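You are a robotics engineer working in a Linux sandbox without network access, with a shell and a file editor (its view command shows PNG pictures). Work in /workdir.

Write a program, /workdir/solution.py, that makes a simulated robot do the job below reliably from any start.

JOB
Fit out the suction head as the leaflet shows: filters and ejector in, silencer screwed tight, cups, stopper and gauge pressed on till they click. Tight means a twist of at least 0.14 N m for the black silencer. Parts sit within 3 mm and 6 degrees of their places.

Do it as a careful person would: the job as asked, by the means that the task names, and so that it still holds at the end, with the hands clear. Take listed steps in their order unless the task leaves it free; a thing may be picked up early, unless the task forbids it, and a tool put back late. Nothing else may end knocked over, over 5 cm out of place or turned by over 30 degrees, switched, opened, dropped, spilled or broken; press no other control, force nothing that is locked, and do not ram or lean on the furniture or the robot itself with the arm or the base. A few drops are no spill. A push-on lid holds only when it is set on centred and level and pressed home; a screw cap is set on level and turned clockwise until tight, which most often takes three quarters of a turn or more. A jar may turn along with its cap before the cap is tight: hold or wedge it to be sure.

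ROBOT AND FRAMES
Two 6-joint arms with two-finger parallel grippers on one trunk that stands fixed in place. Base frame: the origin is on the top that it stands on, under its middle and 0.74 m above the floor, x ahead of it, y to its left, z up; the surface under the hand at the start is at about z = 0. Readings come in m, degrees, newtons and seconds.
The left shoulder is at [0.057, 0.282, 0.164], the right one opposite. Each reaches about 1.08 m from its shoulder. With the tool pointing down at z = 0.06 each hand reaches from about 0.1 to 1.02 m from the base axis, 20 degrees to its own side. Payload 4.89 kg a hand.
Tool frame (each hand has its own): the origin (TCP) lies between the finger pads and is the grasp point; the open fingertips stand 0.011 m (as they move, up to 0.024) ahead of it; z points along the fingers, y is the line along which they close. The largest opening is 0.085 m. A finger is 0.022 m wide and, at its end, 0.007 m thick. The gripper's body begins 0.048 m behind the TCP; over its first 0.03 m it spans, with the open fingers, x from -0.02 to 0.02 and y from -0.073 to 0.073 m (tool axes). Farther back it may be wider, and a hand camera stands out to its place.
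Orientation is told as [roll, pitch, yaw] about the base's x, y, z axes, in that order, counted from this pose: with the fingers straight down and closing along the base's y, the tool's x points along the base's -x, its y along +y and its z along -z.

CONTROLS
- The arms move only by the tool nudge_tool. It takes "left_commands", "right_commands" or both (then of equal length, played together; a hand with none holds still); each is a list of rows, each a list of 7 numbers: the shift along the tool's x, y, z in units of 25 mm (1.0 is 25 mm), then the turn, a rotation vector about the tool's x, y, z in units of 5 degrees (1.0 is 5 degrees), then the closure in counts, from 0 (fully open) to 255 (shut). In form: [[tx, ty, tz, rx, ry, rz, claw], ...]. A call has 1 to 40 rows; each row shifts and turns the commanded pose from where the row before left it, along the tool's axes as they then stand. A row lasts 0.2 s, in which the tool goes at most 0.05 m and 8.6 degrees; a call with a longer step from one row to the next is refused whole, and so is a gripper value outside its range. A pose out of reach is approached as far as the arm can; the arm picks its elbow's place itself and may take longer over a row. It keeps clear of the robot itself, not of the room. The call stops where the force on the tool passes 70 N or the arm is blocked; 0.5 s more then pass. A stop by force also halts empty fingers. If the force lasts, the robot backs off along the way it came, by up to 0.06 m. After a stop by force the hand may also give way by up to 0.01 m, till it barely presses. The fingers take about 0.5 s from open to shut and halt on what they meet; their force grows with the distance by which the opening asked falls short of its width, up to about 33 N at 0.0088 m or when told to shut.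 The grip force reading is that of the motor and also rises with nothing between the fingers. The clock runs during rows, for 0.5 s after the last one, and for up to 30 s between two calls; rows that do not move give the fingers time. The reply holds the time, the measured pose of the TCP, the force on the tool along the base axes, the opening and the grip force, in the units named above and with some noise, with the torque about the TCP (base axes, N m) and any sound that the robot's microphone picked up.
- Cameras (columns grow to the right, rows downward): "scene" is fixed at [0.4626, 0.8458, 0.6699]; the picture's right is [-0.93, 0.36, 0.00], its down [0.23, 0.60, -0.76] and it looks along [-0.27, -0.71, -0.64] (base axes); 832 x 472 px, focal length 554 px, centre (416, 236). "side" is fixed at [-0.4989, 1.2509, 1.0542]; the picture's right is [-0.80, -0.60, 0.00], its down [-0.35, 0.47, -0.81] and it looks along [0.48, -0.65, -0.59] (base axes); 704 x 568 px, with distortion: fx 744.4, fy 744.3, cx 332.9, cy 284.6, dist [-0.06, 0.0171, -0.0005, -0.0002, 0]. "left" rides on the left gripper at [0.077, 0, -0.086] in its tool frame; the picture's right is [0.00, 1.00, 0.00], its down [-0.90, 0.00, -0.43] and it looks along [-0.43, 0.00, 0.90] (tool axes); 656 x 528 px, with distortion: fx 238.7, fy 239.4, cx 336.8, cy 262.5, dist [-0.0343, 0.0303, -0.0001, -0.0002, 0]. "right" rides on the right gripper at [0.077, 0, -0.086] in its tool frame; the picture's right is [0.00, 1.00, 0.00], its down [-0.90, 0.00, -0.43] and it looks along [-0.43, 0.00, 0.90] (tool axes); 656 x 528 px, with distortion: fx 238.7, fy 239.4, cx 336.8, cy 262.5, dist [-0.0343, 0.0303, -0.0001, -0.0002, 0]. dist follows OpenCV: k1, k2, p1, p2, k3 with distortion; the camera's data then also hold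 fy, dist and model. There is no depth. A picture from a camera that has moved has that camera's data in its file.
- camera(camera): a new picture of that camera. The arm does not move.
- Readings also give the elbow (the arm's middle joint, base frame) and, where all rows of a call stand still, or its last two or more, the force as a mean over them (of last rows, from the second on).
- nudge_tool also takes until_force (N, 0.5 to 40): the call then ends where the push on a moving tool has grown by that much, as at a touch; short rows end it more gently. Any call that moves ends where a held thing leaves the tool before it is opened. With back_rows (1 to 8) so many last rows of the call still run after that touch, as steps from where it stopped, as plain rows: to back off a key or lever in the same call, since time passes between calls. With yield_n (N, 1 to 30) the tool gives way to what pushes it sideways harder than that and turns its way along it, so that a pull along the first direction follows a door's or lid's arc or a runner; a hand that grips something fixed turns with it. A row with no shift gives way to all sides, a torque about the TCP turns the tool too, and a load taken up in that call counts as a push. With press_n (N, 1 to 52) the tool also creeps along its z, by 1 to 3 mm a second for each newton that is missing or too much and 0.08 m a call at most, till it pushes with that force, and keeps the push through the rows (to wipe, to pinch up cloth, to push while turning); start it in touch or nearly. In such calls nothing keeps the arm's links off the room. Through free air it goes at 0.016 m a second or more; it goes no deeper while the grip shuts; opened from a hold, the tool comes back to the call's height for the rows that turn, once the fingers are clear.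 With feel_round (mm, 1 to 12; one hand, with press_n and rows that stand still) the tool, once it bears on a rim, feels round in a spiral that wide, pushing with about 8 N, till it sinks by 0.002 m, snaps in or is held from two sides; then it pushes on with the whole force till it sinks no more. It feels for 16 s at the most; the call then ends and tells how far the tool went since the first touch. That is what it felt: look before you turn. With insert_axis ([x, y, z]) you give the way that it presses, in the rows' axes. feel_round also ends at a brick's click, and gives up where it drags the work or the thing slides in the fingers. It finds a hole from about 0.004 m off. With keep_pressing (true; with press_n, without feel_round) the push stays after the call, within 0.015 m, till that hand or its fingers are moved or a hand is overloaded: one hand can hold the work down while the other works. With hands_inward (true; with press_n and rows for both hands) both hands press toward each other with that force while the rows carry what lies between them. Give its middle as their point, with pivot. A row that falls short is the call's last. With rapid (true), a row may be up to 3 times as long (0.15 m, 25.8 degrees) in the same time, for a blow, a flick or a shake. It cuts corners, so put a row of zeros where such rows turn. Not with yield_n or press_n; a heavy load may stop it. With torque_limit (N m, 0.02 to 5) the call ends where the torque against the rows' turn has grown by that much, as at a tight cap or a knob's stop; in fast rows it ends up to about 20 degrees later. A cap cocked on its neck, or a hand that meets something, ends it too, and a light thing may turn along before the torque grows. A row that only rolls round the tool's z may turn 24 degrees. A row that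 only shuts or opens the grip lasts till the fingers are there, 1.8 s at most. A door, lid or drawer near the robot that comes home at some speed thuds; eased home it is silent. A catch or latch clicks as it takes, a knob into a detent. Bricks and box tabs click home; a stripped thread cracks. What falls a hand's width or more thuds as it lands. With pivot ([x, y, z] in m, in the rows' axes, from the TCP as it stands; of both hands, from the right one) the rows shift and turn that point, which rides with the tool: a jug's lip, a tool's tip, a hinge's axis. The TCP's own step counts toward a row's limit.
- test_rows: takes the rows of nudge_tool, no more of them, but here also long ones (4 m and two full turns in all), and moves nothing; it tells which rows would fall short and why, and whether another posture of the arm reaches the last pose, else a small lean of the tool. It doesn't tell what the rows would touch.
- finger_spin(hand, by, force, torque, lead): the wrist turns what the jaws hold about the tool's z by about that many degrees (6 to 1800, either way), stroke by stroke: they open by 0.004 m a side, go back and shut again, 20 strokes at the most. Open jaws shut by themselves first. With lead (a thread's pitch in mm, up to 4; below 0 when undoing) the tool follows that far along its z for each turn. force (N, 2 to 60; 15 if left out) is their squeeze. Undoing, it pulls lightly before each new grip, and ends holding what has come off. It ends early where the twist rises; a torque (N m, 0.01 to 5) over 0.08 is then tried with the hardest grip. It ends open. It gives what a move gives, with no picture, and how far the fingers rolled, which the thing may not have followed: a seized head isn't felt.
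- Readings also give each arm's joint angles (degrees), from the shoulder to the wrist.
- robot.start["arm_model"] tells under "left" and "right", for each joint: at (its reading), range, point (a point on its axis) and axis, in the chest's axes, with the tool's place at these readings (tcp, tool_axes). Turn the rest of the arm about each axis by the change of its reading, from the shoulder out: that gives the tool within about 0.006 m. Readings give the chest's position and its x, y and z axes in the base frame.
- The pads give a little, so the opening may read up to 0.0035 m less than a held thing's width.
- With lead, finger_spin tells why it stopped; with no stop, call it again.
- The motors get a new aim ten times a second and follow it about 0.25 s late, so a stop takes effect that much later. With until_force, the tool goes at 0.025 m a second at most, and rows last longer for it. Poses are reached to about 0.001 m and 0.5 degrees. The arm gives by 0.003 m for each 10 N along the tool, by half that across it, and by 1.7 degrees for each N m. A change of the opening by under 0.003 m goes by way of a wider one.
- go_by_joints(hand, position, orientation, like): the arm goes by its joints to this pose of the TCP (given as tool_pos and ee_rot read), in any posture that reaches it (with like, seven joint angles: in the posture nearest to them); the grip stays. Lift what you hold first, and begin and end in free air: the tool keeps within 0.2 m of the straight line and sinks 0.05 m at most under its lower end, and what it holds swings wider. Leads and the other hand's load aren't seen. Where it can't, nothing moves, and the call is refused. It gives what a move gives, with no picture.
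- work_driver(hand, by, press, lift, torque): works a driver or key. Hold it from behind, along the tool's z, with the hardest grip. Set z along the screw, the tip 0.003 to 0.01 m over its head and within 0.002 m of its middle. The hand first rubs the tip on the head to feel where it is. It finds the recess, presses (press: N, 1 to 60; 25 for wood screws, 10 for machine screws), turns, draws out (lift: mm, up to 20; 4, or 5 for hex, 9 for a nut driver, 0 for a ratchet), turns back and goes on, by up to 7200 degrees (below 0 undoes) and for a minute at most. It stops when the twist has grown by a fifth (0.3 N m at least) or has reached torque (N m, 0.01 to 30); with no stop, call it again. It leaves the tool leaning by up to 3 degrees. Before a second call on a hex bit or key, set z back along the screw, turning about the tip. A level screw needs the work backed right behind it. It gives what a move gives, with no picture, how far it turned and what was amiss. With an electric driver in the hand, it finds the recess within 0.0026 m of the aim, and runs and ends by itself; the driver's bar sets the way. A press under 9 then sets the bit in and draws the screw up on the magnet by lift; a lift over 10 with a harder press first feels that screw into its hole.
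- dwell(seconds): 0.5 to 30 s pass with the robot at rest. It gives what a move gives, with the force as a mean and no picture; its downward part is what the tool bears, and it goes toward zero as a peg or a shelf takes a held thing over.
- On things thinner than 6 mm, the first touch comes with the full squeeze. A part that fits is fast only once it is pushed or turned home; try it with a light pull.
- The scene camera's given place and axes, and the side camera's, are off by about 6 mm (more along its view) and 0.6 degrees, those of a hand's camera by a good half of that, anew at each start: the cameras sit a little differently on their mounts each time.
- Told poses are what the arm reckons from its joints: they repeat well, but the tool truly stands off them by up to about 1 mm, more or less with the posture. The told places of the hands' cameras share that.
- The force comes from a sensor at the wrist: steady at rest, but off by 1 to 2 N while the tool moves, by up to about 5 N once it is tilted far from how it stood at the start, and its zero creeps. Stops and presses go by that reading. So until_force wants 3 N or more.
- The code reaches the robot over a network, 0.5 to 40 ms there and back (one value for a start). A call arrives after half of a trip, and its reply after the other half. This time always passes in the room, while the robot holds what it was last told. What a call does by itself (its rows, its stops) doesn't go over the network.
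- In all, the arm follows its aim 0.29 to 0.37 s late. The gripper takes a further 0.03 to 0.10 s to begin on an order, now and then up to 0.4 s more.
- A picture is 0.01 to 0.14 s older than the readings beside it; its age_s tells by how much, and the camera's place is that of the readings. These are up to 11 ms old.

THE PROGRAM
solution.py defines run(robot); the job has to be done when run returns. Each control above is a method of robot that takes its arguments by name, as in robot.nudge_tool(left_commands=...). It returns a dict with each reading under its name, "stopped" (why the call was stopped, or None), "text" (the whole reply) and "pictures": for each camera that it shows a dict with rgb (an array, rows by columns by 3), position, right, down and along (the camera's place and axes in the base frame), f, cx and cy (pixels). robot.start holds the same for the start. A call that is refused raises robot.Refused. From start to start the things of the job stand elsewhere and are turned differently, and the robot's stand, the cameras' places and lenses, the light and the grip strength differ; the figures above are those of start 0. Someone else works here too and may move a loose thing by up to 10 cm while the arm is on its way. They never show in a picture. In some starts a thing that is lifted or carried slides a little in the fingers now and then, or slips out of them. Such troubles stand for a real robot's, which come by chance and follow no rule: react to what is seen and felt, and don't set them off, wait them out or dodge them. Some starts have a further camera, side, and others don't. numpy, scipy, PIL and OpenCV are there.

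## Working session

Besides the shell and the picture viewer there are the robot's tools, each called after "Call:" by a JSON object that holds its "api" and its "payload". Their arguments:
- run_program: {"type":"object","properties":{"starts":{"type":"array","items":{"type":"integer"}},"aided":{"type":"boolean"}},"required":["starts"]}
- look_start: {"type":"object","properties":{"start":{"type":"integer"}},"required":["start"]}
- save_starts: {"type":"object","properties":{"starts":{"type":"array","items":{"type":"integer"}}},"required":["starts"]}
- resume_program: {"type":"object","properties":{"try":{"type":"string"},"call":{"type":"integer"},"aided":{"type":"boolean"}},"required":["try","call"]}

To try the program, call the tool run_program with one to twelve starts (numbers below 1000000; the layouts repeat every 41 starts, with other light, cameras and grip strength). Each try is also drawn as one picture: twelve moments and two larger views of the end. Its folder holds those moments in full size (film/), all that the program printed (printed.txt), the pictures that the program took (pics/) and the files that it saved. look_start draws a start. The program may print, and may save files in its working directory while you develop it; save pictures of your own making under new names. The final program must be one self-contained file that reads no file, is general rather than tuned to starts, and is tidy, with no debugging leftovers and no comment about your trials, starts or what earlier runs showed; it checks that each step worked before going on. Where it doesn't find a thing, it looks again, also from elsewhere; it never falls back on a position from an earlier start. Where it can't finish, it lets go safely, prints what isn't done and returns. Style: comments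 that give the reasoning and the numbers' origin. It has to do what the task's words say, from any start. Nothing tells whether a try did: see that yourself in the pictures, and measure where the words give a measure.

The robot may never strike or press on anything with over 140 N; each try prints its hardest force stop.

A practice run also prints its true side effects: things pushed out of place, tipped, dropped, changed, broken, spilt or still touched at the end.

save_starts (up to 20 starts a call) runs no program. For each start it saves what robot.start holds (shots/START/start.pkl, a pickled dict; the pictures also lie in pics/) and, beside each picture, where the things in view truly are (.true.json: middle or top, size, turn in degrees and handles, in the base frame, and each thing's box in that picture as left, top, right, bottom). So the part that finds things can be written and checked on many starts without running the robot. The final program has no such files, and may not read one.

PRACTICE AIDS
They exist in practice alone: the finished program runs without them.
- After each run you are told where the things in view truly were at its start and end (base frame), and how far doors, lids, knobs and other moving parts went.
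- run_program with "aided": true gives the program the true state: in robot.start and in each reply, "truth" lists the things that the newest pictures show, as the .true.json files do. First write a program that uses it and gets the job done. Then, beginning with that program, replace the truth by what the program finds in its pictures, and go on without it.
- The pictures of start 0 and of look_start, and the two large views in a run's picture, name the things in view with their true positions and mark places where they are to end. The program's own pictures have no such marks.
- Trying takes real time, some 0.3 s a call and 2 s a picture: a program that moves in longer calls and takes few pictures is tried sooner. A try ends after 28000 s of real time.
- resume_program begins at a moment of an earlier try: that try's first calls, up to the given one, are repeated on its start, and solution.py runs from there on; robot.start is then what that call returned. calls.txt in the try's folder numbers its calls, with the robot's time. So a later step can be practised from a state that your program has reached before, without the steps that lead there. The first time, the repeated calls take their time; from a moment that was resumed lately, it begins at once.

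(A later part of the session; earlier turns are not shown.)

```bash
cd /workdir; cat src/a_model.py
```

```text
"""Fit out the suction head: filters, cups, ejector, silencer, stopper and gauge.

The hand cameras survey the bench and are calibrated on the head's bores. Every part is a
solid of revolution, so its pose follows from its outline in two close pictures. A planner
picks arm and grip so that both the pick and the fitting are reachable and clear; a part
that cannot be fitted from the way it lies is set down another way first. Each fitting is
checked by feel and by sight before the next begins.

Lengths are in metres and angles in degrees. Tables of sizes are in millimetres.
"""
import contextlib
import functools
import itertools
from collections import Counter, namedtuple

import cv2
import numpy as np
from scipy.ndimage import grey_opening, map_coordinates, maximum_filter, median_filter
from scipy.optimize import least_squares
from scipy.spatial.transform import Rotation

MM = 0.001
X, Y, UP = np.eye(3)


# ------------------------------------------------------------------ geometry

def unit(v):
    return v / np.sqrt((v * v).sum(-1, keepdims=True) + 1e-24)


def cross(a, b):
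    """For single vectors, where numpy's own is slow."""
    return np.array([a[1] * b[2] - a[2] * b[1], a[2] * b[0] - a[0] * b[2], a[0] * b[1] - a[1] * b[0]])


def turn(axis, degrees):
    return Rotation.from_rotvec(axis * np.radians(degrees)).as_matrix()


def angle(a, b):
    return np.degrees(np.arccos(np.clip(a @ b, -1, 1)))


def heading(degrees):
    return np.array([np.cos(np.radians(degrees)), np.sin(np.radians(degrees)), 0])


def tilted(way, degrees):
    """The direction so far from the vertical, leaning that way."""
    level = heading(np.degrees(np.arctan2(way[1], way[0])))
    return UP * np.cos(np.radians(degrees)) + level * np.sin(np.radians(degrees))


def across(axis):
    """A direction square to axis: the one nearest to y, unless axis itself is near y."""
    hint = Y if abs(axis[1]) < 0.8 else X
    return unit(hint - axis * (hint @ axis))


def grid(*axes):
    return np.stack(np.meshgrid(*axes, indexing="ij"), -1).reshape(-1, len(axes))


def ring(radius, count, height=0.0):
    return np.array([radius * heading(360 * i / count) + height * UP for i in range(count)])


class Pose(namedtuple("Pose", "p R")):
    """A position and the axes that go with it, as the columns of R."""

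    def to_world(self, points):
        return self.p + np.asarray(points) @ self.R.T

    def to_local(self, points):
        return (np.asarray(points) - self.p) @ self.R

    def moved(self, shift):
        return Pose(self.p + shift, self.R)


def on_bench(x, y, yaw):
    return Pose(np.array([x, y, 0.0]), turn(UP, yaw))


def yaw_of(pose):
    return np.degrees(np.arctan2(pose.R[1, 0], pose.R[0, 0]))


class Solid:
    """An obstacle: a box, or a cylinder about its own z, given by its half sizes."""

    def __init__(self, pose, half, is_round=False):
        self.pose, self.half, self.is_round = pose, np.asarray(half, float), is_round
        self.corner = self.half[[0, 0, 1]] if is_round else self.half
        extent = np.abs(pose.R) @ self.corner
        self.bounds = np.array([pose.p - extent, pose.p + extent])

    def distance(self, points):
        x, y, z = np.abs(self.pose.to_local(points)).T
        reaches = (np.sqrt(x * x + y * y), z) if self.is_round else (x, y, z)
        offsets = [q - half for q, half in zip(reaches, self.half)]
        outside = np.sqrt(sum(np.maximum(q, 0) ** 2 for q in offsets))
        return (outside + np.minimum(functools.reduce(np.maximum, offsets), 0)).T

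    def meets(self, eye, rays, margin):
        """Which of the lines of sight pass through it, or within the margin."""
        half = self.corner + margin
        start, way = self.pose.to_local(eye), rays @ self.pose.R + 1e-12
        first, second = (-half - start) / way, (half - start) / way
        enters, leaves = np.minimum(first, second).max(1), np.maximum(first, second).min(1)
        hit = (enters < leaves) & (leaves > 0)
        if self.is_round:
            nearest = np.clip(-way[:, :2] @ start[:2] / (way[:, :2] ** 2).sum(1), enters, leaves)
            hit &= np.linalg.norm(start[:2] + nearest[:, None] * way[:, :2], axis=1) < half[0]
        return hit


def clearance(solids, points, limit):
    """Each point's distance from the bench and the nearest solid, counted up to the limit."""
    flat = points.reshape(-1, 3).T.copy()
    least = np.minimum(flat[2], limit)
    bounds = np.reshape([solid.bounds for solid in solids], (-1, 2, 3)) + [[-limit], [limit]]
    for i in np.flatnonzero(((bounds[:, 0] < flat.max(1)) & (bounds[:, 1] > flat.min(1))).all(1)):
        near = np.flatnonzero(((flat > bounds[i, 0, :, None]) & (flat < bounds[i, 1, :, None])).all(0))
        if len(near):
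            least[near] = np.minimum(least[near], solids[i].distance(flat[:, near].T))
    return least.reshape(points.shape[:-1])


def box(frame, low, high):
    low, high = np.array(low) * MM, np.array(high) * MM
    return Solid(Pose(frame.to_world((low + high) / 2), frame.R), (high - low) / 2)


def rod(start, end, radius):
    axis = unit(end - start)
    side = across(axis)
    pose = Pose((start + end) / 2, np.array([cross(side, axis), side, axis]).T)
    return Solid(pose, [radius, np.linalg.norm(end - start) / 2], True)


# --------------------------------------------------------------------- parts

class Silhouette:
    """By how much a line of sight misses a solid of revolution (below 0: it hits).

    That depends only on the line's angle to the axis and on its offset from the solid's
    middle, along and across the axis, so it is tabulated once. The solid comes in pieces:
    a profile, and the least and greatest angle from its top at which that piece shows.
    """
    CELL, HALF, STEP, UNIT = 0.35 * MM, 100, 3, 0.005 * MM

    def __init__(self, pieces, middle):
        around = ring(1, 48)
        layers = []
        for degrees in range(0, 181, self.STEP):
            sin, cos = np.sin(np.radians(degrees)), np.cos(np.radians(degrees))
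            # Drawn twice as fine as the table, with four more bits for the corners.
            mask = np.zeros((4 * self.HALF + 1,) * 2, np.uint8)
            for profile, least, most in pieces:
                rims = [np.column_stack([r * around[:, 1], (h - middle) * sin + r * around[:, 0] * cos])
                        for h, r in np.array(profile) * MM]
                for pair in zip(rims, rims[1:] or rims) if least <= degrees <= most else ():
                    corners = np.round((np.vstack(pair) / self.CELL + self.HALF) * 32)
                    cv2.fillConvexPoly(mask, cv2.convexHull(corners.astype(np.int32)), 1, shift=4)
            signed = (cv2.distanceTransform(1 - mask, cv2.DIST_L2, cv2.DIST_MASK_PRECISE)
                      - cv2.distanceTransform(mask, cv2.DIST_L2, cv2.DIST_MASK_PRECISE) + mask)
            layers.append(np.minimum(signed[::2, 2 * self.HALF::2] * self.CELL / 2, 0.1) / self.UNIT)
        self.table = np.array(layers, np.int16)

    def miss(self, centres, axes, eyes, rays):
        """One row for each pose (centres, axes), one column for each line (eyes, rays)."""
        offset = eyes - centres[:, None]
        offset = offset - (offset * rays).sum(-1, keepdims=True) * rays
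        cos = np.clip(-axes @ rays.T, -0.999999, 0.999999)
        along = np.einsum("pnk,pk->pn", offset, axes) / np.sqrt(1 - cos ** 2)
        aside = np.sqrt(np.maximum((offset ** 2).sum(-1) - along ** 2, 0))
        index = [np.degrees(np.arccos(cos)) / self.STEP,
                 along / self.CELL + self.HALF, aside / self.CELL]
        return map_coordinates(self.table, index, float, order=1, mode="nearest") * self.UNIT


class Kind:
    """A kind of part.

    profile: (height, radius) from the end that meets the head to the top.
    grip:    the heights between which the pads may hold it.
    seat:    the height of its foot over the bench once it is home.
    rim:     how far it goes into or over its port, from the port's rim to its seat.
    fixing:  "drop" (it lies in its bore), "click" or "screw".
    marks:   pieces with an outline of their own, by colour, as Silhouette takes them.
    """

    def __init__(self, name, colour, profile, grip, seat, rim, fixing, **marks):
        self.name, self.colour, self.fixing = name, colour, fixing
        self.profile = np.array(profile) * MM
        self.length = self.profile[-1, 0]
        self.grip, self.seat, self.rim = np.array(grip) * MM, seat * MM, rim * MM
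        self.width = 2 * max(r for h, r in self.profile if h >= self.grip[0])
        self.radius = np.hypot(*(self.profile - [self.length / 2, 0]).T).max()
        self.pieces = {colour: [(profile, 0, 180)], **marks}
        # It can rest on either end, and on each long side of its outline's hull.
        hull = cv2.convexHull(np.float32([(0, 0), *profile, (profile[-1][0], 0)]), returnPoints=False)
        sides = np.diff(self.profile[np.sort(hull.ravel())[1:-1] - 1], axis=0)
        self.rests = [0, 180] + [np.degrees(np.arctan2(h, r)) for h, r in sides if h > 8 * MM]

    @functools.lru_cache(None)
    def faces(self, seated):
        """The outlines that the part shows, by colour. A stem is hidden once it is in."""
        cut = self.rim / MM if seated and self.profile[0, 1] < 6 * MM else 0
        if seated and not cut:
            return self.faces(False)
        faces = {}
        for colour, pieces in self.pieces.items():
            shown = [([(max(h, cut), r if h >= cut else np.interp(cut, *np.transpose(profile))) for h, r in profile],
                      *angles) for profile, *angles in pieces if profile[-1][0] > cut]
            if shown:
                faces[colour] = Silhouette(shown, self.length / 2)
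        return faces


# Sizes as measured on the parts in side view; seats and rims as felt while pressing them home.
FILTER = Kind("filter", "white", [(0, 3), (1.5, 4), (13.4, 4), (13.5, 6.1), (23.7, 6.1), (24.5, 5.3)],
              (13.5, 24), 39, 13.5, "drop", lit=[([(24.1, 5.7)], 0, 75), ([(0.5, 3.5)], 105, 180)])
SLEEVE = [(0, 10.7), (0.7, 11.15), (11.5, 11.15)]
SMALL_CUP = Kind("small cup", "orange", SLEEVE + [(14.8, 12.2), (18.3, 10.6), (21.8, 12.2), (25.8, 10.6),
                                                  (32.9, 13.4), (33.6, 13.4)], (14, 33), 41, 11.5, "click")
LARGE_CUP = Kind("large cup", "blue", SLEEVE + [(14.8, 16.3), (18.3, 13.1), (21.8, 16.3), (25.8, 13.1),
                                                (32.9, 17.4), (33.6, 17.4)], (14, 33), 41, 11.5, "click")
EJECTOR = Kind("ejector", "green", [(0, 3.8), (2, 5.3), (20.5, 5.3), (21.2, 4.8), (22.8, 4.8),
                                    (23.5, 5.3), (35.2, 5.3), (36, 4.7)], (18, 35), 36, 18, "drop")
SILENCER = Kind("silencer", "black", [(0, 13), (1.2, 14.3), (13, 14.3), (13.5, 13.5), (36, 13.5),
                                      (38, 12.2)], (8, 36), 41, 13, "screw", smooth=[([(38, 12.2)], 0, 70)])
STOPPER = Kind("stopper", "red", [(0, 2.8), (1.5, 3.8), (11.9, 3.8), (12, 7.8), (25.2, 7.8), (26, 7)],
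               (12, 25), 38, 12, "click")
DRUM, STEM = [(16, 18.3), (17.7, 19.9), (32, 19.9), (33, 19.2)], [(0, 2.8), (1.5, 3.8), (12, 3.8)]
GAUGE = Kind("gauge", "black", STEM + [(12, 6.8), (16, 6.8)] + DRUM, (18, 32), 38.5, 12, "click",
             black=[(DRUM, 0, 180)], lit=[([(33, 18)], 0, 87)], brass=[(STEM, 75, 180)])
KINDS = (FILTER, SMALL_CUP, LARGE_CUP, EJECTOR, SILENCER, STOPPER, GAUGE)

RIM = ring(1, 12)


class Part(namedtuple("Part", "kind centre axis fit", defaults=[0.0])):
    """A part's middle and the way its top points, on the bench or in a tool's frame.

    fit tells how well that matched the pictures, from 0 to 1.
    """

    def at(self, height):
        return self.centre + (height - self.kind.length / 2) * self.axis

    def moved(self, shift):
        return self._replace(centre=self.centre + shift)

    def rims(self):
        """Points on its edges, with the lowest of each among them."""
        side = unit(cross(self.axis, UP)) if abs(self.axis[2]) < 0.9999 else across(self.axis)
        heights, radii = self.kind.profile.T[..., None, None]
        return (self.at(heights) + radii * (RIM @ [side, cross(self.axis, side), self.axis])).reshape(-1, 3)

    def skin(self):
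        """Points on its edges and on the faces between them."""
        rims = self.rims().reshape(-1, len(RIM), 3)
        return np.linspace(rims[:-1], rims[1:], 4).reshape(-1, 3)

    def to_world(self, pose):
        return Part(self.kind, pose.to_world(self.centre), pose.R @ self.axis)

    def to_local(self, pose):
        return Part(self.kind, pose.to_local(self.centre), self.axis @ pose.R)

    def solids(self):
        """Two cylinders: its lower end, and the rest from where it widens."""
        h, r = self.kind.profile.T
        split = max(h[r > 0.85 * r.max()].min() - 2 * MM, 2 * MM)
        return [rod(self.at(0), self.at(split), r[h <= max(split, 2 * MM)].max()),
                rod(self.at(split), self.at(self.kind.length), r.max())]

    def contains(self, point):
        return (np.linalg.norm(point - self.centre) < self.kind.radius + 2 * MM
                and any(solid.distance(point) < 2 * MM for solid in self.solids()))


def resting(kind, place, axis=UP):
    """The part with its middle over that place and its lowest point at that height."""
    part = Part(kind, place, axis)
    return part.moved((place[2] - part.rims()[:, 2].min()) * UP)


# ----------------------------------------------------------------- the bench

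# The head's ports from its middle, as measured: x, y, height at which the dark of the bore
# begins (1 mm under the rim), radius of the bore, outer radius.
PORTS = np.array([(0.1, -113.9, 49.2, 4.4, 9.8), (-27.9, -58.1, 49, 4.4, 9.8), (26.1, -58.1, 52.7, 6.3, 10.3)]
                 + [(x, y, 51.7, 4.6, 8.2) for y in (0, 59, 117.9) for x in (-28, 28)]) * MM
END_PORT, PLAIN_PORT, BRASS_PORT = 0, 1, 2
TRAY_TOP, PLATE_TOP = 6 * MM, 35 * MM

# The leaflet's steps in their order: each kind, and the ports that take it.
STEPS = ((FILTER, (3, 4, 5, 6, 7, 8)), (SMALL_CUP, (5, 6)), (LARGE_CUP, (3, 4, 7, 8)),
         (EJECTOR, (BRASS_PORT,)), (SILENCER, (BRASS_PORT,)),
         (STOPPER, (PLAIN_PORT,)), (GAUGE, (END_PORT,)))
COUNTS = {kind: len(ports) for kind, ports in STEPS}

# The two trays as measured: half sizes, then x, y, radius and top of each socket or peg.
SOCKET_TRAY = ((80.5, 102.5), [(x, y, 10, 21) for x in (0, -46.5) for y in (82.5, 38.5, -5.5, -68)]
               + [(55, 39, 10, 21), (55, -50, 6.5, 15)])
PEG_TRAY = ((62, 89.5), [(x, y, 6.5, 15) for x in (-34, 34) for y in (-62, 0, 62)])
BIN_HALF, BIN_TOP = np.array([118, 72]), 128
LEAFLET_HALF, LEAFLET_TOP = 210, np.array([193, 0, 265])    # its top edge from its foot

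# The robot's own fixed parts as measured: the mast's foot, bar and pole, and the arms' feet.
BASE = Pose(np.zeros(3), np.eye(3))
TRUNK = [rod(0 * UP, 0.075 * UP, 0.05), box(BASE, (-130, -25, 0), (70, 25, 110)),
         rod(np.array([-0.01, 0, 0.1]), np.array([-0.17, 0, 0.9]), 0.02)]
TRUNK += [rod(np.array([0.06, y, 0]), np.array([0.06, y, 0.1]), 0.078) for y in (-0.42, 0.42)]


def head_solids(head):
    """The plate, its clamps and their bolts, and the ports."""
    solids = [box(head, (-47.5, -138, 0), (47.5, 145, PLATE_TOP / MM))]
    for y in (-96.5, 103.5):
        solids.append(box(head, (-68.5, y - 14, 0), (68.5, y + 14, 12.5)))
        solids += [rod(*head.to_world(np.array([(x, y, 0), (x, y, 16)]) * MM), 5.5 * MM) for x in (-58.5, 58.5)]
    return solids + [rod(head.to_world([x, y, PLATE_TOP]), head.to_world([x, y, z + MM]), r)
                     for x, y, z, _, r in PORTS]


def wall_solids(head):
    """The head is clamped to the bench, so the walls stand at fixed distances from it."""
    frame = on_bench(*head.p[:2], 0)
    return [box(frame, (450, -900, 0), (550, 900, 1500)), box(frame, (-900, -890, 0), (550, -790, 1500))]


def tray_solids(pose, tray):
    (x, y), pegs = tray
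    return [box(pose, (-x, -y, -10), (x, y, TRAY_TOP / MM))] + [
        rod(pose.to_world([x, y, 0]), pose.to_world([x, y, top]), r) for x, y, r, top in np.array(pegs) * MM]


def leaflet_solids(pose):
    """A block whose front is the sheet, deep enough to take in the stand behind it."""
    lean = Pose(pose.p, pose.R @ turn(Y, angle(unit(LEAFLET_TOP), UP)))
    return [box(lean, (-2, -LEAFLET_HALF - 4, 0), (250, LEAFLET_HALF + 4, np.linalg.norm(LEAFLET_TOP) + 4))]


# --------------------------------------------------------------- the gripper

LENS = np.array([0.077, 0, -0.086])


def tip_reach(gap):
    """How far the fingertips stand ahead of the TCP: they swing on 57.5 mm links."""
    return np.sqrt(57.5 ** 2 - (gap / MM / 2 - 5.7) ** 2) * MM - 33 * MM


def finger_boxes(gap):
    """Low and high corners (tool frame, as measured) of pads, their backs and the links."""
    half, tip = gap / MM / 2, tip_reach(gap) / MM
    one = [((-11, half, tip - 8), (11, half + 7.5, tip)),
           ((-11, half, tip - 38), (11, half + 13, tip - 7)),
           ((-14, half, tip - 47), (14, half + 16, tip - 38)),
           ((-20, half, tip - 75), (20, half + 32, tip - 47))]
    return one + [((a[0], -b[1], a[2]), (b[0], -a[1], b[2])) for a, b in one]


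# The palm, the links' roots, the camera with its stem, and the box opposite it.
PALM_BOXES = [((-27, -38, -100), (20, 38, -44)), ((-14, -72, -95), (14, 72, -62)),
              ((65, -15, -119), (102, 15, -83)), ((35, -7, -126), (70, 7, -100)),
              ((-56, -18, -123), (-30, 18, -83))]


def edge_points(boxes, spacing):
    """Points along the boxes' edges. All obstacles are too thick to pass between those."""
    points = []
    for low, high in boxes:
        counts = np.ceil(np.subtract(high, low) / spacing).astype(int) + 1
        lattice = grid(*map(np.linspace, low, high, counts))
        points.append(lattice[((lattice == low) | (lattice == high)).sum(1) >= 2])
    return np.vstack(points) * MM


@functools.lru_cache(64)
def finger_points(gap):
    boxes = finger_boxes(gap)
    return np.vstack([edge_points(boxes[0::4] + boxes[1::4], 6), edge_points(boxes[2::4] + boxes[3::4], 14)])


PALM = edge_points(PALM_BOXES, 20)
GRIPPER = np.vstack([PALM, edge_points(finger_boxes(0.06), 25), edge_points(finger_boxes(0.01)[:1], 25)])
```

```bash
cd /workdir; sed -n 1,300p src/b_vision.py
```

```text
# -------------------------------------------------------------------- seeing

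# Hue and least strength of each paint against the bench's grey, in the plane of
# log(red / green) and log(blue / green), as measured: direction, leeway, strength.
PAINTS = {"blue": (150, 22, 0.4), "orange": (-47, 16, 0.45), "red": (-5, 18, 0.45),
          "green": (-143, 25, 0.35), "brass": (-76, 13, 0.4), "navy": (105, 20, 0.3)}


def ramp(value, low, high):
    return np.clip((value - low) / (high - low), 0, 1)


def blur(image, sigma):
    return cv2.GaussianBlur(image, (0, 0), sigma)


def sample(image, pixels):
    """Interpolate between the pixels. Masks are kept in bytes to save memory, and read from 0 to 1."""
    values = map_coordinates(image, [pixels[..., 1], pixels[..., 0]], np.float32, order=1, mode="nearest")
    return values / 255 if image.dtype == np.uint8 else values


class Camera:
    """What is learnt about one hand camera: how it sits on its mount, and its colour cast."""

    def __init__(self):
        self.offset = np.zeros(6)       # shift and rotation vector, in its own axes
        self.casts = []


class View:
    """One picture, with the camera's place and the fingers masked."""

    def __init__(self, picture, camera, tool, gap, arms, screens=()):
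        self.camera, self.tool, self.gap, self.arms = camera, tool, gap, arms
        self.rgb = picture["rgb"]
        self.told = Pose(np.array(picture["position"]), Rotation.from_matrix(
            np.column_stack([picture["right"], picture["down"], picture["along"]])).as_matrix())
        self.focal = np.array([picture["f"], picture.get("fy", picture["f"])])
        self.middle = np.array([picture["cx"], picture["cy"]])
        self.dist = np.array(picture.get("dist", np.zeros(5)), float)
        log = self.logs()
        upper = log[:len(log) // 2:2, ::2].reshape(-1, 3)      # mostly bench, no fingers
        camera.casts.append(np.median(upper - upper[:, 1:2], axis=0))
        self.light = log[..., 1] - np.float32(np.percentile(upper[:, 1], 65))      # 0 on the lit bench
        self.aim(screens)

    def logs(self):
        return np.log(blur(self.rgb.astype(np.float32), 0.8) + 4)

    def aim(self, screens=()):
        """Take on the camera's calibration, and mask the gripper and these solids."""
        self.pose = self.placed(self.camera.offset)
        self.cache = {}
        rows, columns = self.rgb.shape[:2]
        rays = self.rays(grid(np.arange(1.5, rows, 4), np.arange(1.5, columns, 4))[:, ::-1])
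        hidden = rays[:, 2] > -0.3          # too flat to show the bench
        for solid in [*screens, *self.arms]:
            hidden |= solid.meets(self.pose.p, rays, 4 * MM)
        hidden = cv2.resize(hidden.reshape(len(range(2, rows, 4)), -1).astype(np.uint8), (columns, rows))
        hidden[:3] = hidden[:, :3] = hidden[:, -3:] = 1
        for low, high in finger_boxes(self.gap):
            corners = self.tool.to_world(grid(*zip(low, high)) * MM)
            cv2.fillConvexPoly(hidden, cv2.convexHull(self.project(corners).astype(np.int32)), 1)
        hidden[int(self.project(self.tool.to_world(-0.03 * UP))[1]):] = 1
        self.open = 255 * (1 - cv2.dilate(hidden, np.ones((3, 3))))

    def placed(self, offset):
        return Pose(self.told.to_world(offset[:3]), self.told.R @ Rotation.from_rotvec(offset[3:]).as_matrix())

    def project(self, points, pose=None):
        q = (pose or self.pose).to_local(points)
        depth = np.maximum(q[..., 2], 1e-4)
        x, y = np.clip(q[..., 0] / depth, -2, 2), np.clip(q[..., 1] / depth, -2, 2)
        k1, k2, p1, p2, k3 = self.dist
        r = x * x + y * y
        return self.middle + self.focal * np.stack([x * k + 2 * p1 * x * y + p2 * (r + 2 * x * x),
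                                                    y * k + 2 * p2 * x * y + p1 * (r + 2 * y * y)], -1)

    def rays(self, pixels):
        if not len(pixels):
            return np.zeros((0, 3))
        flat = ((pixels - self.middle) / self.focal).reshape(-1, 1, 2)
        flat = cv2.undistortPoints(flat, np.eye(3), self.dist).reshape(-1, 2)
        return unit(np.column_stack([flat, np.ones(len(flat))]) @ self.pose.R.T)

    def grain(self, point):
        """The size of a pixel at that point, were it in the middle of the picture."""
        return np.linalg.norm(point - self.pose.p, axis=-1) / self.focal[0]

    def sees(self, points):
        return sample(self.open, self.project(points))

    def paint(self, colour):
        """For each pixel, how much it looks like that colour."""
        if colour == "lit":
            return self.paint("white")
        if colour not in self.cache:
            log = self.logs() - np.median(self.camera.casts, axis=0).astype(np.float32)
            red, blue = log[..., 0] - log[..., 1], log[..., 2] - log[..., 1]
            light, strength = self.light, np.hypot(red, blue)
            plain = 1 - ramp(strength, 0.25, 0.35)
            if colour == "white":       # filters, dial and paper are 0.18 warmer; sunlit bench 0.09
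                halo = cv2.dilate(ramp(strength, 0.3, 0.4) * (red > blue), np.ones((5, 5)))
                shade = median_filter((red - blue)[::6, ::6], 11).clip(-0.1, 0)     # up to 0.1 colder
                warmth = red - blue - cv2.resize(shade, light.shape[::-1])
                value = ramp(warmth, 0.02, 0.16) * ramp(light, -1.1, -0.8) * (1 - halo)
            elif colour == "black":     # the silencer is 1.1 darker than the bench, a tray 0.6
                value = ramp(-light, 0.55, 1.1) * plain
            elif colour == "smooth":    # the silencer's top, which may shine; grain makes edges of 0.1
                value = ramp(-self.edges()[3], -0.3, -0.15) * plain
            elif colour == "bore":      # darker than all round it, even in deep shade
                value = ramp(blur(light, 5) - light, 0.05, 0.35) * plain
            elif colour == "grey":      # the trays are also 0.1 colder
                value = ramp(blue - red - 0.15 * light, 0.08, 0.16) * plain
            else:
                hue, leeway, least = PAINTS[colour]
                off = np.abs((np.degrees(np.arctan2(blue, red)) - hue + 180) % 360 - 180)
                value = ramp(-off, -leeway - 5, -leeway + 5) * ramp(strength, least - 0.2, least + 0.1)
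            self.cache[colour] = (255 * value).astype(np.uint8)
        return self.cache[colour]

    def edges(self):
        """Every colour edge to a part of a pixel, its normal and strength, and the map of strengths."""
        if "edges" not in self.cache:
            red, green, blue = np.moveaxis(np.sqrt(self.rgb.astype(np.float32) + 4), 2, 0)
            # Colour is grainier than brightness, so it is smoothed more.
            layers = [blur((red + green + blue) / 3, 0.6), blur(red - blue, 1.1),
                      blur(green - (red + blue) / 2, 1.1)]
            gy, gx = np.gradient(np.array(layers), axis=(1, 2))
            xx, xy, yy = (gx * gx).sum(0), (gx * gy).sum(0), (gy * gy).sum(0)
            strength = np.sqrt((xx + yy) / 2 + np.hypot((xx - yy) / 2, xy))
            rows, columns = np.nonzero((strength > 0.07) & (self.open > 0))
            way = 0.5 * np.arctan2(2 * xy, xx - yy)[rows, columns]
            pixels, normals = np.column_stack([columns, rows]), np.column_stack([np.cos(way), np.sin(way)])
            before, here, after = (sample(strength, pixels + k * normals) for k in (-1, 0, 1))
            peak = (here > before) & (here >= after)
            shift = (before - after)[peak] / (before - 2 * here + after)[peak] / 2
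            self.cache["edges"] = (np.float32(pixels[peak] + shift[:, None] * normals[peak]), normals[peak],
                                   here[peak], np.float16(strength))
        return self.cache["edges"]

    def outline(self, colour):
        """Lines of sight along the borders of that colour, and a pixel further out."""
        if ("outline", colour) not in self.cache:
            pixels, normals, strengths, _ = self.edges()
            pixels, normals = np.vstack([pixels, pixels]), np.vstack([normals, -normals])
            inside, outside = (sample(self.paint(colour), pixels + k * normals) for k in (-2, 2))
            step = sample(self.light, pixels + 2 * normals) - sample(self.light, pixels - 2 * normals)
            if colour == "black":       # against a tray in shadow only the step in brightness tells
                border = (inside > 0.15) & (step > 0.15)
            elif colour == "smooth":
                border = (np.tile(strengths, 2) > 0.15) & (sample(self.paint(colour), pixels - 4 * normals) > 0.7)
            elif colour == "lit":
                border = (inside > 0.35) & (step < -0.05)
            elif colour == "white":     # a shaded side keeps little of its colour
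                border = (inside > 0.2) & (outside < 0.5 * inside)
            else:
                border = (inside > 0.35) & (outside < inside - 0.25)
            pixels, normals = pixels[border], normals[border]
            self.cache["outline", colour] = np.float32([self.rays(pixels), self.rays(pixels + normals)])
        return self.cache["outline", colour]


def votes(views, colours, points):
    """How far the views agree that there is each colour at each point; near views count more."""
    flat = points.reshape(-1, 3)
    totals, weights = np.zeros((len(colours), len(flat)), np.float32), np.zeros(len(flat), np.float32)
    for view in views:
        pixels = view.project(flat)
        seen = np.flatnonzero((pixels > 0).all(1) & (pixels < view.open.shape[::-1]).all(1))
        weight = sample(view.open, pixels[seen]) * (MM / view.grain(flat[seen])) ** 2
        seen, weight = seen[weight > 0], weight[weight > 0]
        weights[seen] += weight
        totals[:, seen] += weight * np.array([sample(view.paint(colour), pixels[seen]) for colour in colours])
    return (totals / (weights + 0.05)).reshape(len(colours), *points.shape[:-1])


def vote(views, colour, points):
    return votes(views, [colour], points)[0]


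# ------------------------------------------------------------- fixed things

def locate(score, guess, spans, fine=1):
    """The (x, y, yaw) near guess that score likes best: a grid, then finer ones round its best."""
    best, spans, steps = np.array(guess, float), np.array(spans, float), np.array([0.012, 0.012, 6]) / fine
    while steps[0] > 0.5 * MM:
        trials = best + grid(*[np.arange(-(s // d), s // d + 1) * d for s, d in zip(spans, steps)])
        yaw = np.radians(trials[:, 2:])

        def lay(points):
            x, y, z = np.asarray(points).T
            return np.stack([trials[:, :1] + x * np.cos(yaw) - y * np.sin(yaw),
                             trials[:, 1:2] + x * np.sin(yaw) + y * np.cos(yaw), z + 0 * yaw], -1)

        scores = score(lay)
        best, spans, steps = trials[scores.argmax()], steps * 1.01, steps / 2
    return on_bench(*best), scores.max()


def border(half, height, count=7):
    """Points round a rectangle."""
    along = np.linspace(-0.9, 0.9, count)
    points = np.vstack([grid([-1, 1], along), grid(along, [-1, 1])]) * half
    return np.column_stack([points, np.full(len(points), height)]) * MM


class Chart:
    """The vote for one colour over the whole bench at one height, for quick look-up."""
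    CELL = 2 * MM
    XS, YS = np.arange(0, 0.76, CELL), np.arange(-0.8, 0.8, CELL)

    def __init__(self, views, colour, height):
        self.points = grid(self.XS, self.YS, [height])
        self.image = vote(views, colour, self.points).reshape(len(self.XS), -1)

    def __call__(self, points):
        return sample(self.image, (points[..., 1::-1] - [self.YS[0], self.XS[0]]) / self.CELL)

    def densest(self, radius):
        return self.points[blur(self.image, radius / self.CELL).argmax()]

    def clear(self, solid, margin=0.0):
        self.image[solid.distance(self.points).reshape(self.image.shape) < margin] = 0


def find_head(views):
    """By its brass port and the pattern of dark bores round it; None if it is not in sight."""
    brass, best = Chart(views, "brass", 0.047), (None, 0.2)
    rims = (PORTS[:, None, :3] + ring(0.009, 6)).reshape(-1, 3)
    for _ in range(3):
        spot = brass.densest(0.006)
        brass.clear(rod(spot - UP, spot + UP, 0.03))
        # View by view, as the cameras are not calibrated yet and disagree by a bore's width.
        for view in (view for view in views if view.sees(spot[None])[0] > 0.5):
            def contrast(lay):
                bore, rim = (sample(view.light, view.project(lay(at))) for at in (PORTS[:, :3], rims))
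                darker = np.median(rim.reshape(len(rim), -1, 6), axis=2) - bore
                return (darker.clip(0, 0.5) * view.sees(lay(PORTS[:, :3]))).mean(1)

            found = locate(contrast, [*(spot - PORTS[BRASS_PORT, :3])[:2], 0], [0.013, 0.013, 15], fine=4)
            best = max(best, found, key=lambda pair: pair[1])
    return best[0]


def find_leaflet(views, head):
    """Paper just inside the sheet's foot and sides, and none just outside."""
    def rim(inset):
        top = LEAFLET_TOP * np.array([[0.04], [0.1], [0.16], [0.22], [0.3], [0.4]])
        front = (inset * unit(LEAFLET_TOP) if inset > 0 else inset * X) + np.outer(np.linspace(-190, 190, 12), Y)
        return np.vstack([front] + [top + side * (LEAFLET_HALF - inset) * Y for side in (-1, 1)]) * MM

    inside, outside = np.vstack([rim(3), rim(12)]), np.vstack([rim(-3), rim(-12)])
    pose, score = locate(lambda lay: vote(views, "white", lay(inside)).mean(1)
                         - vote(views, "white", lay(outside)).mean(1),
                         [head.p[0] + 0.24, head.p[1], 0], [0.06, 0.22, 13])        # it stands behind the head
    return leaflet_solids(pose) if score > 0.1 else []


def find_bin(views):
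    """Dark blue just inside its foot and the rims of its sides, and none just outside."""
    def rim(inset):
        sides = grid(np.linspace(-0.6, 0.6, 5) * BIN_HALF[0], [-1, 1], [BIN_TOP - 6]) * [1, BIN_HALF[1] - inset, 1]
        return np.vstack([border(BIN_HALF - inset, 3, 5), sides * MM])

    spot = Chart(views, "navy", 0.03).densest(0.04)
    views = [view for view in views if view.sees(spot + ring(0.07, 6)).any()]
    inside, outside = rim(7), rim(-5)
    pose, score = locate(lambda lay: vote(views, "navy", lay(inside)).mean(1)
                         - vote(views, "navy", lay(outside)).mean(1), [*spot[:2], 0], [0.08, 0.06, 48])
    return [box(pose, (*-BIN_HALF, 0), (*BIN_HALF, BIN_TOP))] if score > 0.1 else []


def find_trays(views, head):
    """Each tray's grey rectangle. Shadows blur that, so the sockets are placed by their bores."""
    grey, bores = Chart(views, "grey", TRAY_TOP), Chart(views, "bore", 0.021)
    grey.clear(head_solids(head)[0], 2 * MM)
    solids = []
    for tray in (SOCKET_TRAY, PEG_TRAY):
        half, pegs = np.array(tray[0]), np.array(tray[1])[:, :3] * MM
        inside = np.vstack([border(half - inset, 0) for inset in (3, 12, 35)])
        outside = np.vstack([border(half + outset, 0) for outset in (3, 12)])
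        pose, score = locate(lambda lay: grey(lay(inside)).mean(1) - grey(lay(outside)).mean(1),
                             [*grey.densest(0.05)[:2], 0], [0.08, 0.1, 90])
        if score > 0.3:
            if tray is SOCKET_TRAY:
                spots = (pegs[:, None] + ring(2 * MM, 4)).reshape(-1, 3)
                pose = max((locate(lambda lay: bores(lay(spots)).mean(1), [*pose.p[:2], yaw_of(pose) + flip],
                                   [0.03, 0.03, 10], fine=3) for flip in (0, 180)), key=lambda pair: pair[1])[0]
            solids += tray_solids(pose, tray)
            grey.clear(solids[-1 - len(pegs)], 0.01)
    return solids


def bore_pixel(view, centre, radius, search):
    """Where a bore's middle shows in the picture, from the edge of its dark disc; or None."""
```

```bash
cd /workdir; sed -n 300,580p src/b_vision.py
```

```text
    """Where a bore's middle shows in the picture, from the edge of its dark disc; or None."""
    light, around = blur(view.rgb[..., :2].mean(2, np.float32), 0.5) + 4, ring(1, 24)

    def at(points):
        return sample(light, view.project(points))

    span = np.arange(-search, search + 1e-6, 0.5 * MM)
    trials = (centre + grid(span, span, [0]))[:, None]
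    contrast = np.log(at(trials + around * (radius + 1.2 * MM)) / at(trials + around * (radius - 1.2 * MM)))
    contrast = contrast.clip(-1, 0.5).mean(1)
    centre, radii = trials[contrast.argmax(), 0], radius + np.arange(-1.5, 1.51, 0.1) * MM
    if contrast.max() < 0.25 or view.sees(centre + around * 2 * radius).min() < 1:
        return None
    circle, step = np.column_stack([around[:, :2], np.ones(24)]), 0.4 * MM * around[:, None]
    for _ in range(2):
        spokes = centre + around[:, None] * radii[:, None]
        found, weight = radii[(at(spokes + step) - at(spokes - step)).argmax(1)], np.ones(24)
        for _ in range(5):
            fit = np.linalg.lstsq(circle * weight[:, None], found * weight, rcond=None)[0]
            weight = 1 / np.hypot(1, (found - circle @ fit) / (0.25 * MM))
        centre = centre + [fit[0], fit[1], 0]
    return view.project(centre)


def calibrate(camera, views, head):
    """Fit the camera's mount and the head's place together to the bores, seen from all round.

    Returns the head as this arm reckons places, or None if the fit is poor.
    """
    spread = np.array([3 * MM] * 3 + [np.radians(0.35)] * 3)     # the mount's stated error
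    x = np.r_[head.p[:2], yaw_of(head), camera.offset]
    for search in (12 * MM, 2 * MM):
        seen = [(view, port[:3], bore_pixel(view, on_bench(*x[:3]).to_world(port[:3]), port[3], search))
                for view in views for port in PORTS]
        seen = [item for item in seen if item[2] is not None]
        if len(seen) < 12:
            return None

        def errors(x):
            head = on_bench(*x[:3])
            pixels = [view.project(head.to_world(port), view.placed(x[3:])) - pixel for view, port, pixel in seen]
            return np.r_[np.ravel(pixels) / 0.25, x[3:] / spread]

        x = least_squares(errors, x, loss="soft_l1", x_scale=np.r_[MM, MM, 0.3, spread]).x
        camera.offset = x[3:]
        for view in views:
            view.aim()
    return on_bench(*x[:3]) if np.median(np.abs(errors(x))) < 2.5 else None


# --------------------------------------------------------------- loose parts

class Outlines:
    """The borders of one kind's colours near a spot, in several views, to fit its pose to."""

    def __init__(self, kind, views, spot, leeway, seated=False):
        self.kind, self.views, self.seated, self.faces = kind, views, seated, kind.faces(seated)
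        self.lines, sources = [], []
        for colour, face in self.faces.items():
            rows = []
            for number, view in enumerate(views):
                rays, beyond = view.outline(colour)
                near = np.linalg.norm(np.cross(rays, spot - view.pose.p), axis=1) < kind.radius + leeway
                eye = np.tile([*view.pose.p, view.grain(spot)], (near.sum(), 1))
                rows.append(np.column_stack([eye, rays[near], beyond[near]]))
                sources += [number] * near.sum()
            self.lines.append((face, np.vstack(rows)))
        self.grain = np.concatenate([lines[:, 3] for _, lines in self.lines])
        self.source = np.eye(len(views))[sources]       # which view each line comes from

    def misses(self, centres, axes, beyond=False):
        """In pixels, one row for each pose."""
        return np.hstack([face.miss(centres, axes, lines[:, :3], lines[:, 7:] if beyond else lines[:, 4:7])
                          for face, lines in self.lines]) / self.grain

    def weights(self, centres, axes, scale):
        """A border counts where it lies near the part's own and faces the same way."""
        misses = self.misses(centres, axes)
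        outward = self.misses(centres, axes, True) - misses > 0.15
        return misses, outward / (1 + (misses / scale) ** 2) ** 2

    def fit(self, starts, shift, tilt, scales, frame=BASE):
        """Refine each start by robust Gauss-Newton steps, and return the parts and their scores.

        shift and tilt are how far the truth may lie from a start: along the frame's axes,
        and in degrees about the frame's y and the axis square to it. With no tilt given, a
        part only turns about the vertical. There is a step for each of the scales, which
        tell in mm how far off a border may lie and still count.
        """
        centres, axes = np.array([p.centre for p in starts]), np.array([p.axis for p in starts])
        lever, nudge = 15 * MM, 0.25 * MM
        prior = 0.5 / np.r_[np.ones(3) * shift, np.radians(np.ones(2) * (tilt or 60)) * lever] ** 2
        gone = np.zeros((len(starts), 5))
        for scale in scales:
            sides = np.array([across(axis) for axis in axes @ frame.R]) @ frame.R.T
            tips = np.stack([np.cross(sides, axes), sides] if tilt else [np.cross(UP, axes), 0 * axes], 1) / lever
            misses, weights = self.weights(centres, axes, np.maximum(scale * MM / self.grain, 0.8))
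            slopes = [self.misses(centres + nudge * way, axes) for way in frame.R.T]
            slopes += [self.misses(centres, unit(axes + nudge * tips[:, k])) for k in (0, 1)]
            slopes = (np.stack(slopes, -1) - misses[..., None]) / nudge
            weighted = np.swapaxes(slopes * weights[..., None], 1, 2)
            normal = weighted @ slopes + np.diag(prior + 0.5 / MM ** 2)
            step = -np.linalg.solve(normal, weighted @ misses[..., None] + (prior * gone)[..., None])[..., 0]
            gone += step
            centres = centres + step[:, :3] @ frame.R.T
            axes = unit(axes + step[:, 3:4] * tips[:, 0] + step[:, 4:] * tips[:, 1])
        # The roots favour a pose that suits all views over one that suits only one of them.
        weights = self.weights(centres, axes, np.maximum(scale * MM / self.grain, 1))[1]
        scores = np.sqrt(weights @ self.source).sum(1) ** 2
        return [Part(self.kind, *pose) for pose in zip(centres, axes)], scores

    def rated(self, part):
        """The part with its fit: the share of its border found, times that of its colour.

        That is taken over the two best views, as it may be hidden in others.
        """
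        centre, axis = part.centre[None], part.axis[None]
        found = self.weights(centre, axis, 1.5)[1] @ self.source
        fits = []
        for view, border_found in zip(self.views, found[0]):
            grain = view.grain(part.centre)
            span = np.arange(-1.5 * self.kind.radius // grain, 1.5 * self.kind.radius / grain + 1)
            pixels = view.project(part.centre) + grid(span, span)
            pixels = pixels[sample(view.open, pixels) > 0.5]
            rays, length, filled, area = view.rays(pixels), 0, 0, 0
            inner = np.zeros(len(rays), bool)
            for colour, face in reversed(self.faces.items()):
                misses = face.miss(centre, axis, view.pose.p[None], rays)[0] / grain
                mine, rim = (misses < -0.7) & ~inner, (np.abs(misses) < 0.5).sum()
                paint, beside = (sample(view.paint(colour), pixels[at]) for at in (mine, np.abs(misses - 3) < 1))
                beside = beside.sum() / max(len(beside), 1)
                if colour == "smooth":      # its rim may not show, but nothing may show inside it
                    border_found *= np.mean(np.r_[1, sample(view.paint(colour), pixels[misses < -3])]) ** 3
                    paint, rim = np.ones(len(paint)), 0
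                elif colour == "black" and self.kind is GAUGE:
                    if not inner.any():     # with dial and stem hidden, it could be any black thing
                        border_found *= 0.5
                    elif area > mine.sum():     # the dial in full view is proof enough where shade hides the drum
                        rim *= 1 - beside
                # Black plastic in full light shows only half its colour, and so does a dial in shade.
                filled += np.minimum(paint * (2 if self.kind.colour == "black" else 1), 1).sum()
                if colour == "white" and not self.seated:       # a piece of the dial has white all round it
                    filled *= 1 - 0.8 * ramp(beside, 0.12, 0.4)
                length += rim
                area += mine.sum()
                inner |= misses < 1
            fits.append(min(border_found / max(length, 12), 1) * filled / max(area, 1))
        return part._replace(fit=np.mean(np.sqrt(sorted(fits)[-2:])) ** 2)


COARSE, FINE = np.geomspace(4, 1, 7), np.geomspace(1.5, 0.4, 8)
HUNCH = 0.1         # from this fit on, a spot of colour is worth a closer look


def contact(part, supports):
    """How far the part is from what bears it, and whether it leans on something raised."""
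    skin = part.skin()
    gaps = clearance(supports, skin, 0.01)
    return gaps.min(), np.ptp(skin[gaps < max(gaps.min(), 0) + 2.5 * MM, 2]) > 4.5 * MM


def groove(part, views):
    """How much an ejector's shading breaks, and its outline draws in, where its groove should be."""
    heights, total = np.arange(18.5, 25.6, 0.5) * MM, 0
    for view in views:
        eye = view.pose.p - part.at(heights.mean())
        facing = unit(np.cross(part.axis, np.cross(eye, part.axis)))
        lines = np.array([[part.at(h) + part.kind.width / 2 * turn(part.axis, aside) @ facing for h in heights]
                          for aside in range(-45, 46, 15)])
        shade = sample(view.logs().mean(2), view.project(lines)).mean(0)
        total += view.sees(lines).min() * np.std(shade - np.linspace(shade[0], shade[-1], len(shade)))
        # The outline tells only from the side. Its 0.5 mm notch then counts like a clear shading.
        rays, sine = view.outline(part.kind.colour)[0], facing @ unit(eye)
        normals = unit(np.cross(rays, part.axis))
        radii, along = normals @ eye, np.abs(np.cross(normals, rays) @ eye) / sine
        for side in (-1, 1) if sine > 0.7 else ():
            dents = part.kind.width / 2 - side * radii
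            notch, flanks = (dents[(np.abs(dents) < 1.5 * MM) & (along > a * MM) & (along < b * MM)]
                             for a, b in ((0, 1.1), (2.5, 5)))
            if len(notch) and len(flanks):
                total += 0.04 * np.clip((np.median(notch) - np.median(flanks)) / MM, 0, 0.5)
    return total


def identify(kind, views, spot, supports, sure=1.0):
    """The pose of a part of this kind near the spot.

    Most parts stand, so that is tried first, and taken at once if it fits better than sure.
    """
    outlines = Outlines(kind, views, spot, 10 * MM)
    if len(outlines.grain) < 10:
        return resting(kind, spot * [1, 1, 0])
    levels = [z for z in (0, TRAY_TOP, PLATE_TOP)
              if z == 0 or any(solid.distance(np.r_[spot[:2], z - MM]) < kind.radius for solid in supports)]

    def borne(parts):
        """Nothing floats or is sunk into what bears it, beyond the cameras' error."""
        return 1 - 0.5 * ramp(np.abs([contact(part, supports)[0] for part in parts]), 2.5 * MM, 5.5 * MM)

    def on_flat(centres, axes, scales):
        """Fit parts that keep their tilt, each from each level."""
        starts = [resting(kind, np.r_[centre[:2], z], axis) for centre, axis in zip(centres, axes) for z in levels]
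        parts, scores = outlines.fit(starts, np.array([20, 20, 0.7]) * MM, None, scales)
        return parts, scores * borne(parts)

    def leaders(parts, scores):
        """The borders that a pose explains are one half of the evidence, its fit the other."""
        return [(scores[i] * part.fit, part) for i in np.argsort(-scores)[:3] for part in [outlines.rated(parts[i])]]

    entries = leaders(*on_flat([spot], [UP], np.r_[COARSE, FINE]))
    if entries[0][1].fit < sure:
        axes = [UP, -UP] + [tilted(heading(h), tilt) for tilt in (45, 90) for h in range(0, 360, 30)]
        level = levels[-1] if spot[2] > PLATE_TOP else 0
        starts = [resting(kind, np.r_[spot[:2], level], axis) for axis in axes]
        free, scores = outlines.fit(starts, 20 * MM, 60, COARSE)
        free = [free[i] for i in np.argsort(-scores * borne(free))[:4]]
        # The two ends of a part look much alike, so each pose is also tried end for end.
        free, scores = outlines.fit(free + [part._replace(axis=-part.axis) for part in free], 20 * MM, 60, FINE)
        # A free pose takes up more of the errors, so it has to fit clearly better than one that
        # rests on a flat surface: the more so if there is nothing for it to lean on.
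        handicaps = [0.85 if contact(part, supports)[1] else 0.5 for part in free]
        entries += leaders(free, scores * borne(free) * handicaps)
        near = [(spot, -UP)] + [(part.centre, tilted(part.axis, tilt)) for part in free for tilt in kind.rests
                                if abs(angle(part.axis, UP) - tilt) < 30]
        flat, scores = on_flat(*zip(*near), np.r_[COARSE[2:], FINE])
        entries += leaders(flat, scores * [1 if part.axis[2] > 0.99 else 0.92 for part in flat])
    part = max(entries, key=lambda entry: entry[0])[1]
    if kind is EJECTOR:     # its outline is the same both ways; if in doubt, it is not upside down
        part = max(part, part._replace(axis=-part.axis), key=lambda part: groove(part, views) * 1.5 ** part.axis[2])
    gap, leaning = contact(part, supports)
    part = part._replace(fit=part.fit * borne([part])[0])
    return part if leaning or abs(gap) > 3 * MM else part.moved(-gap * UP)


def seated(views, seat):
    """The part as it shows if it stands in its port, home or not."""
    outlines = Outlines(seat.kind, views, seat.centre, 12 * MM, seated=True)
    if len(outlines.grain) < 10:
        return seat
    parts, scores = outlines.fit([seat.moved(rise * UP) for rise in (0, 5 * MM, 12 * MM)],
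                                 np.array([0.5, 0.5, 5]) * MM, 1, np.r_[COARSE[3:], FINE])
    return outlines.rated(parts[scores.argmax()])


def find_parts(views, kinds, supports, low, high, known, sure):
    """The parts of these kinds between two corners of the bench, the best fitting first."""
    xs, ys = np.arange(low[0], high[0], 2 * MM), np.arange(low[1], high[1], 2 * MM)
    heights = np.array([7, 14, 22, 30, 42, 54, 66]) * MM
    points = grid(heights, xs, ys)[:, [1, 2, 0]].reshape(len(heights), len(xs), -1, 3)
    colours = [colour for colour in ("blue", "orange", "green", "red", "black", "lit")
               if any(colour in kind.pieces for kind in kinds)]
    found = []
    for colour, layers in zip(colours, np.stack([votes(views, colours, layer) for layer in points], 1)):
        alike = [kind for kind in kinds if colour in kind.pieces]
        # A part's middle shows in its colour from all sides, and so does only that point.
        width = min(kind.width for kind in alike)
        scores = np.array([blur(layer, width / 8 / MM) for layer in layers])
        scores -= grey_opening(scores, (1, 23, 23))        # light and shade are wider than any part
        peaks = (scores == maximum_filter(scores, (13, 7, 7))) & (scores > 0.2)
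        peaks[peaks] = clearance(supports, points[peaks].reshape(-1, 3), 0.01) > 0 if peaks.any() else []
        tries = 3 + sum(COUNTS[kind] for kind in alike)
        for spot in points[peaks][np.argsort(-scores[peaks])]:
            if tries and not any(part.contains(spot) for part in known + [p for p in found if p.fit > 0.5]):
                near = sorted(views, key=lambda view: view.grain(spot) + 1 - view.sees(spot[None])[0])[:4]
                found += [identify(kind, near, spot, supports, sure) for kind in alike]
                tries -= 1
    parts = []
    for part in sorted(found, key=lambda part: -part.fit):
        rivals = [other for other in parts if other.kind is part.kind or other.fit > part.fit + 0.05]
        if not any(other.contains(part.centre) for other in known + rivals):
            parts.append(part)
    return parts
```

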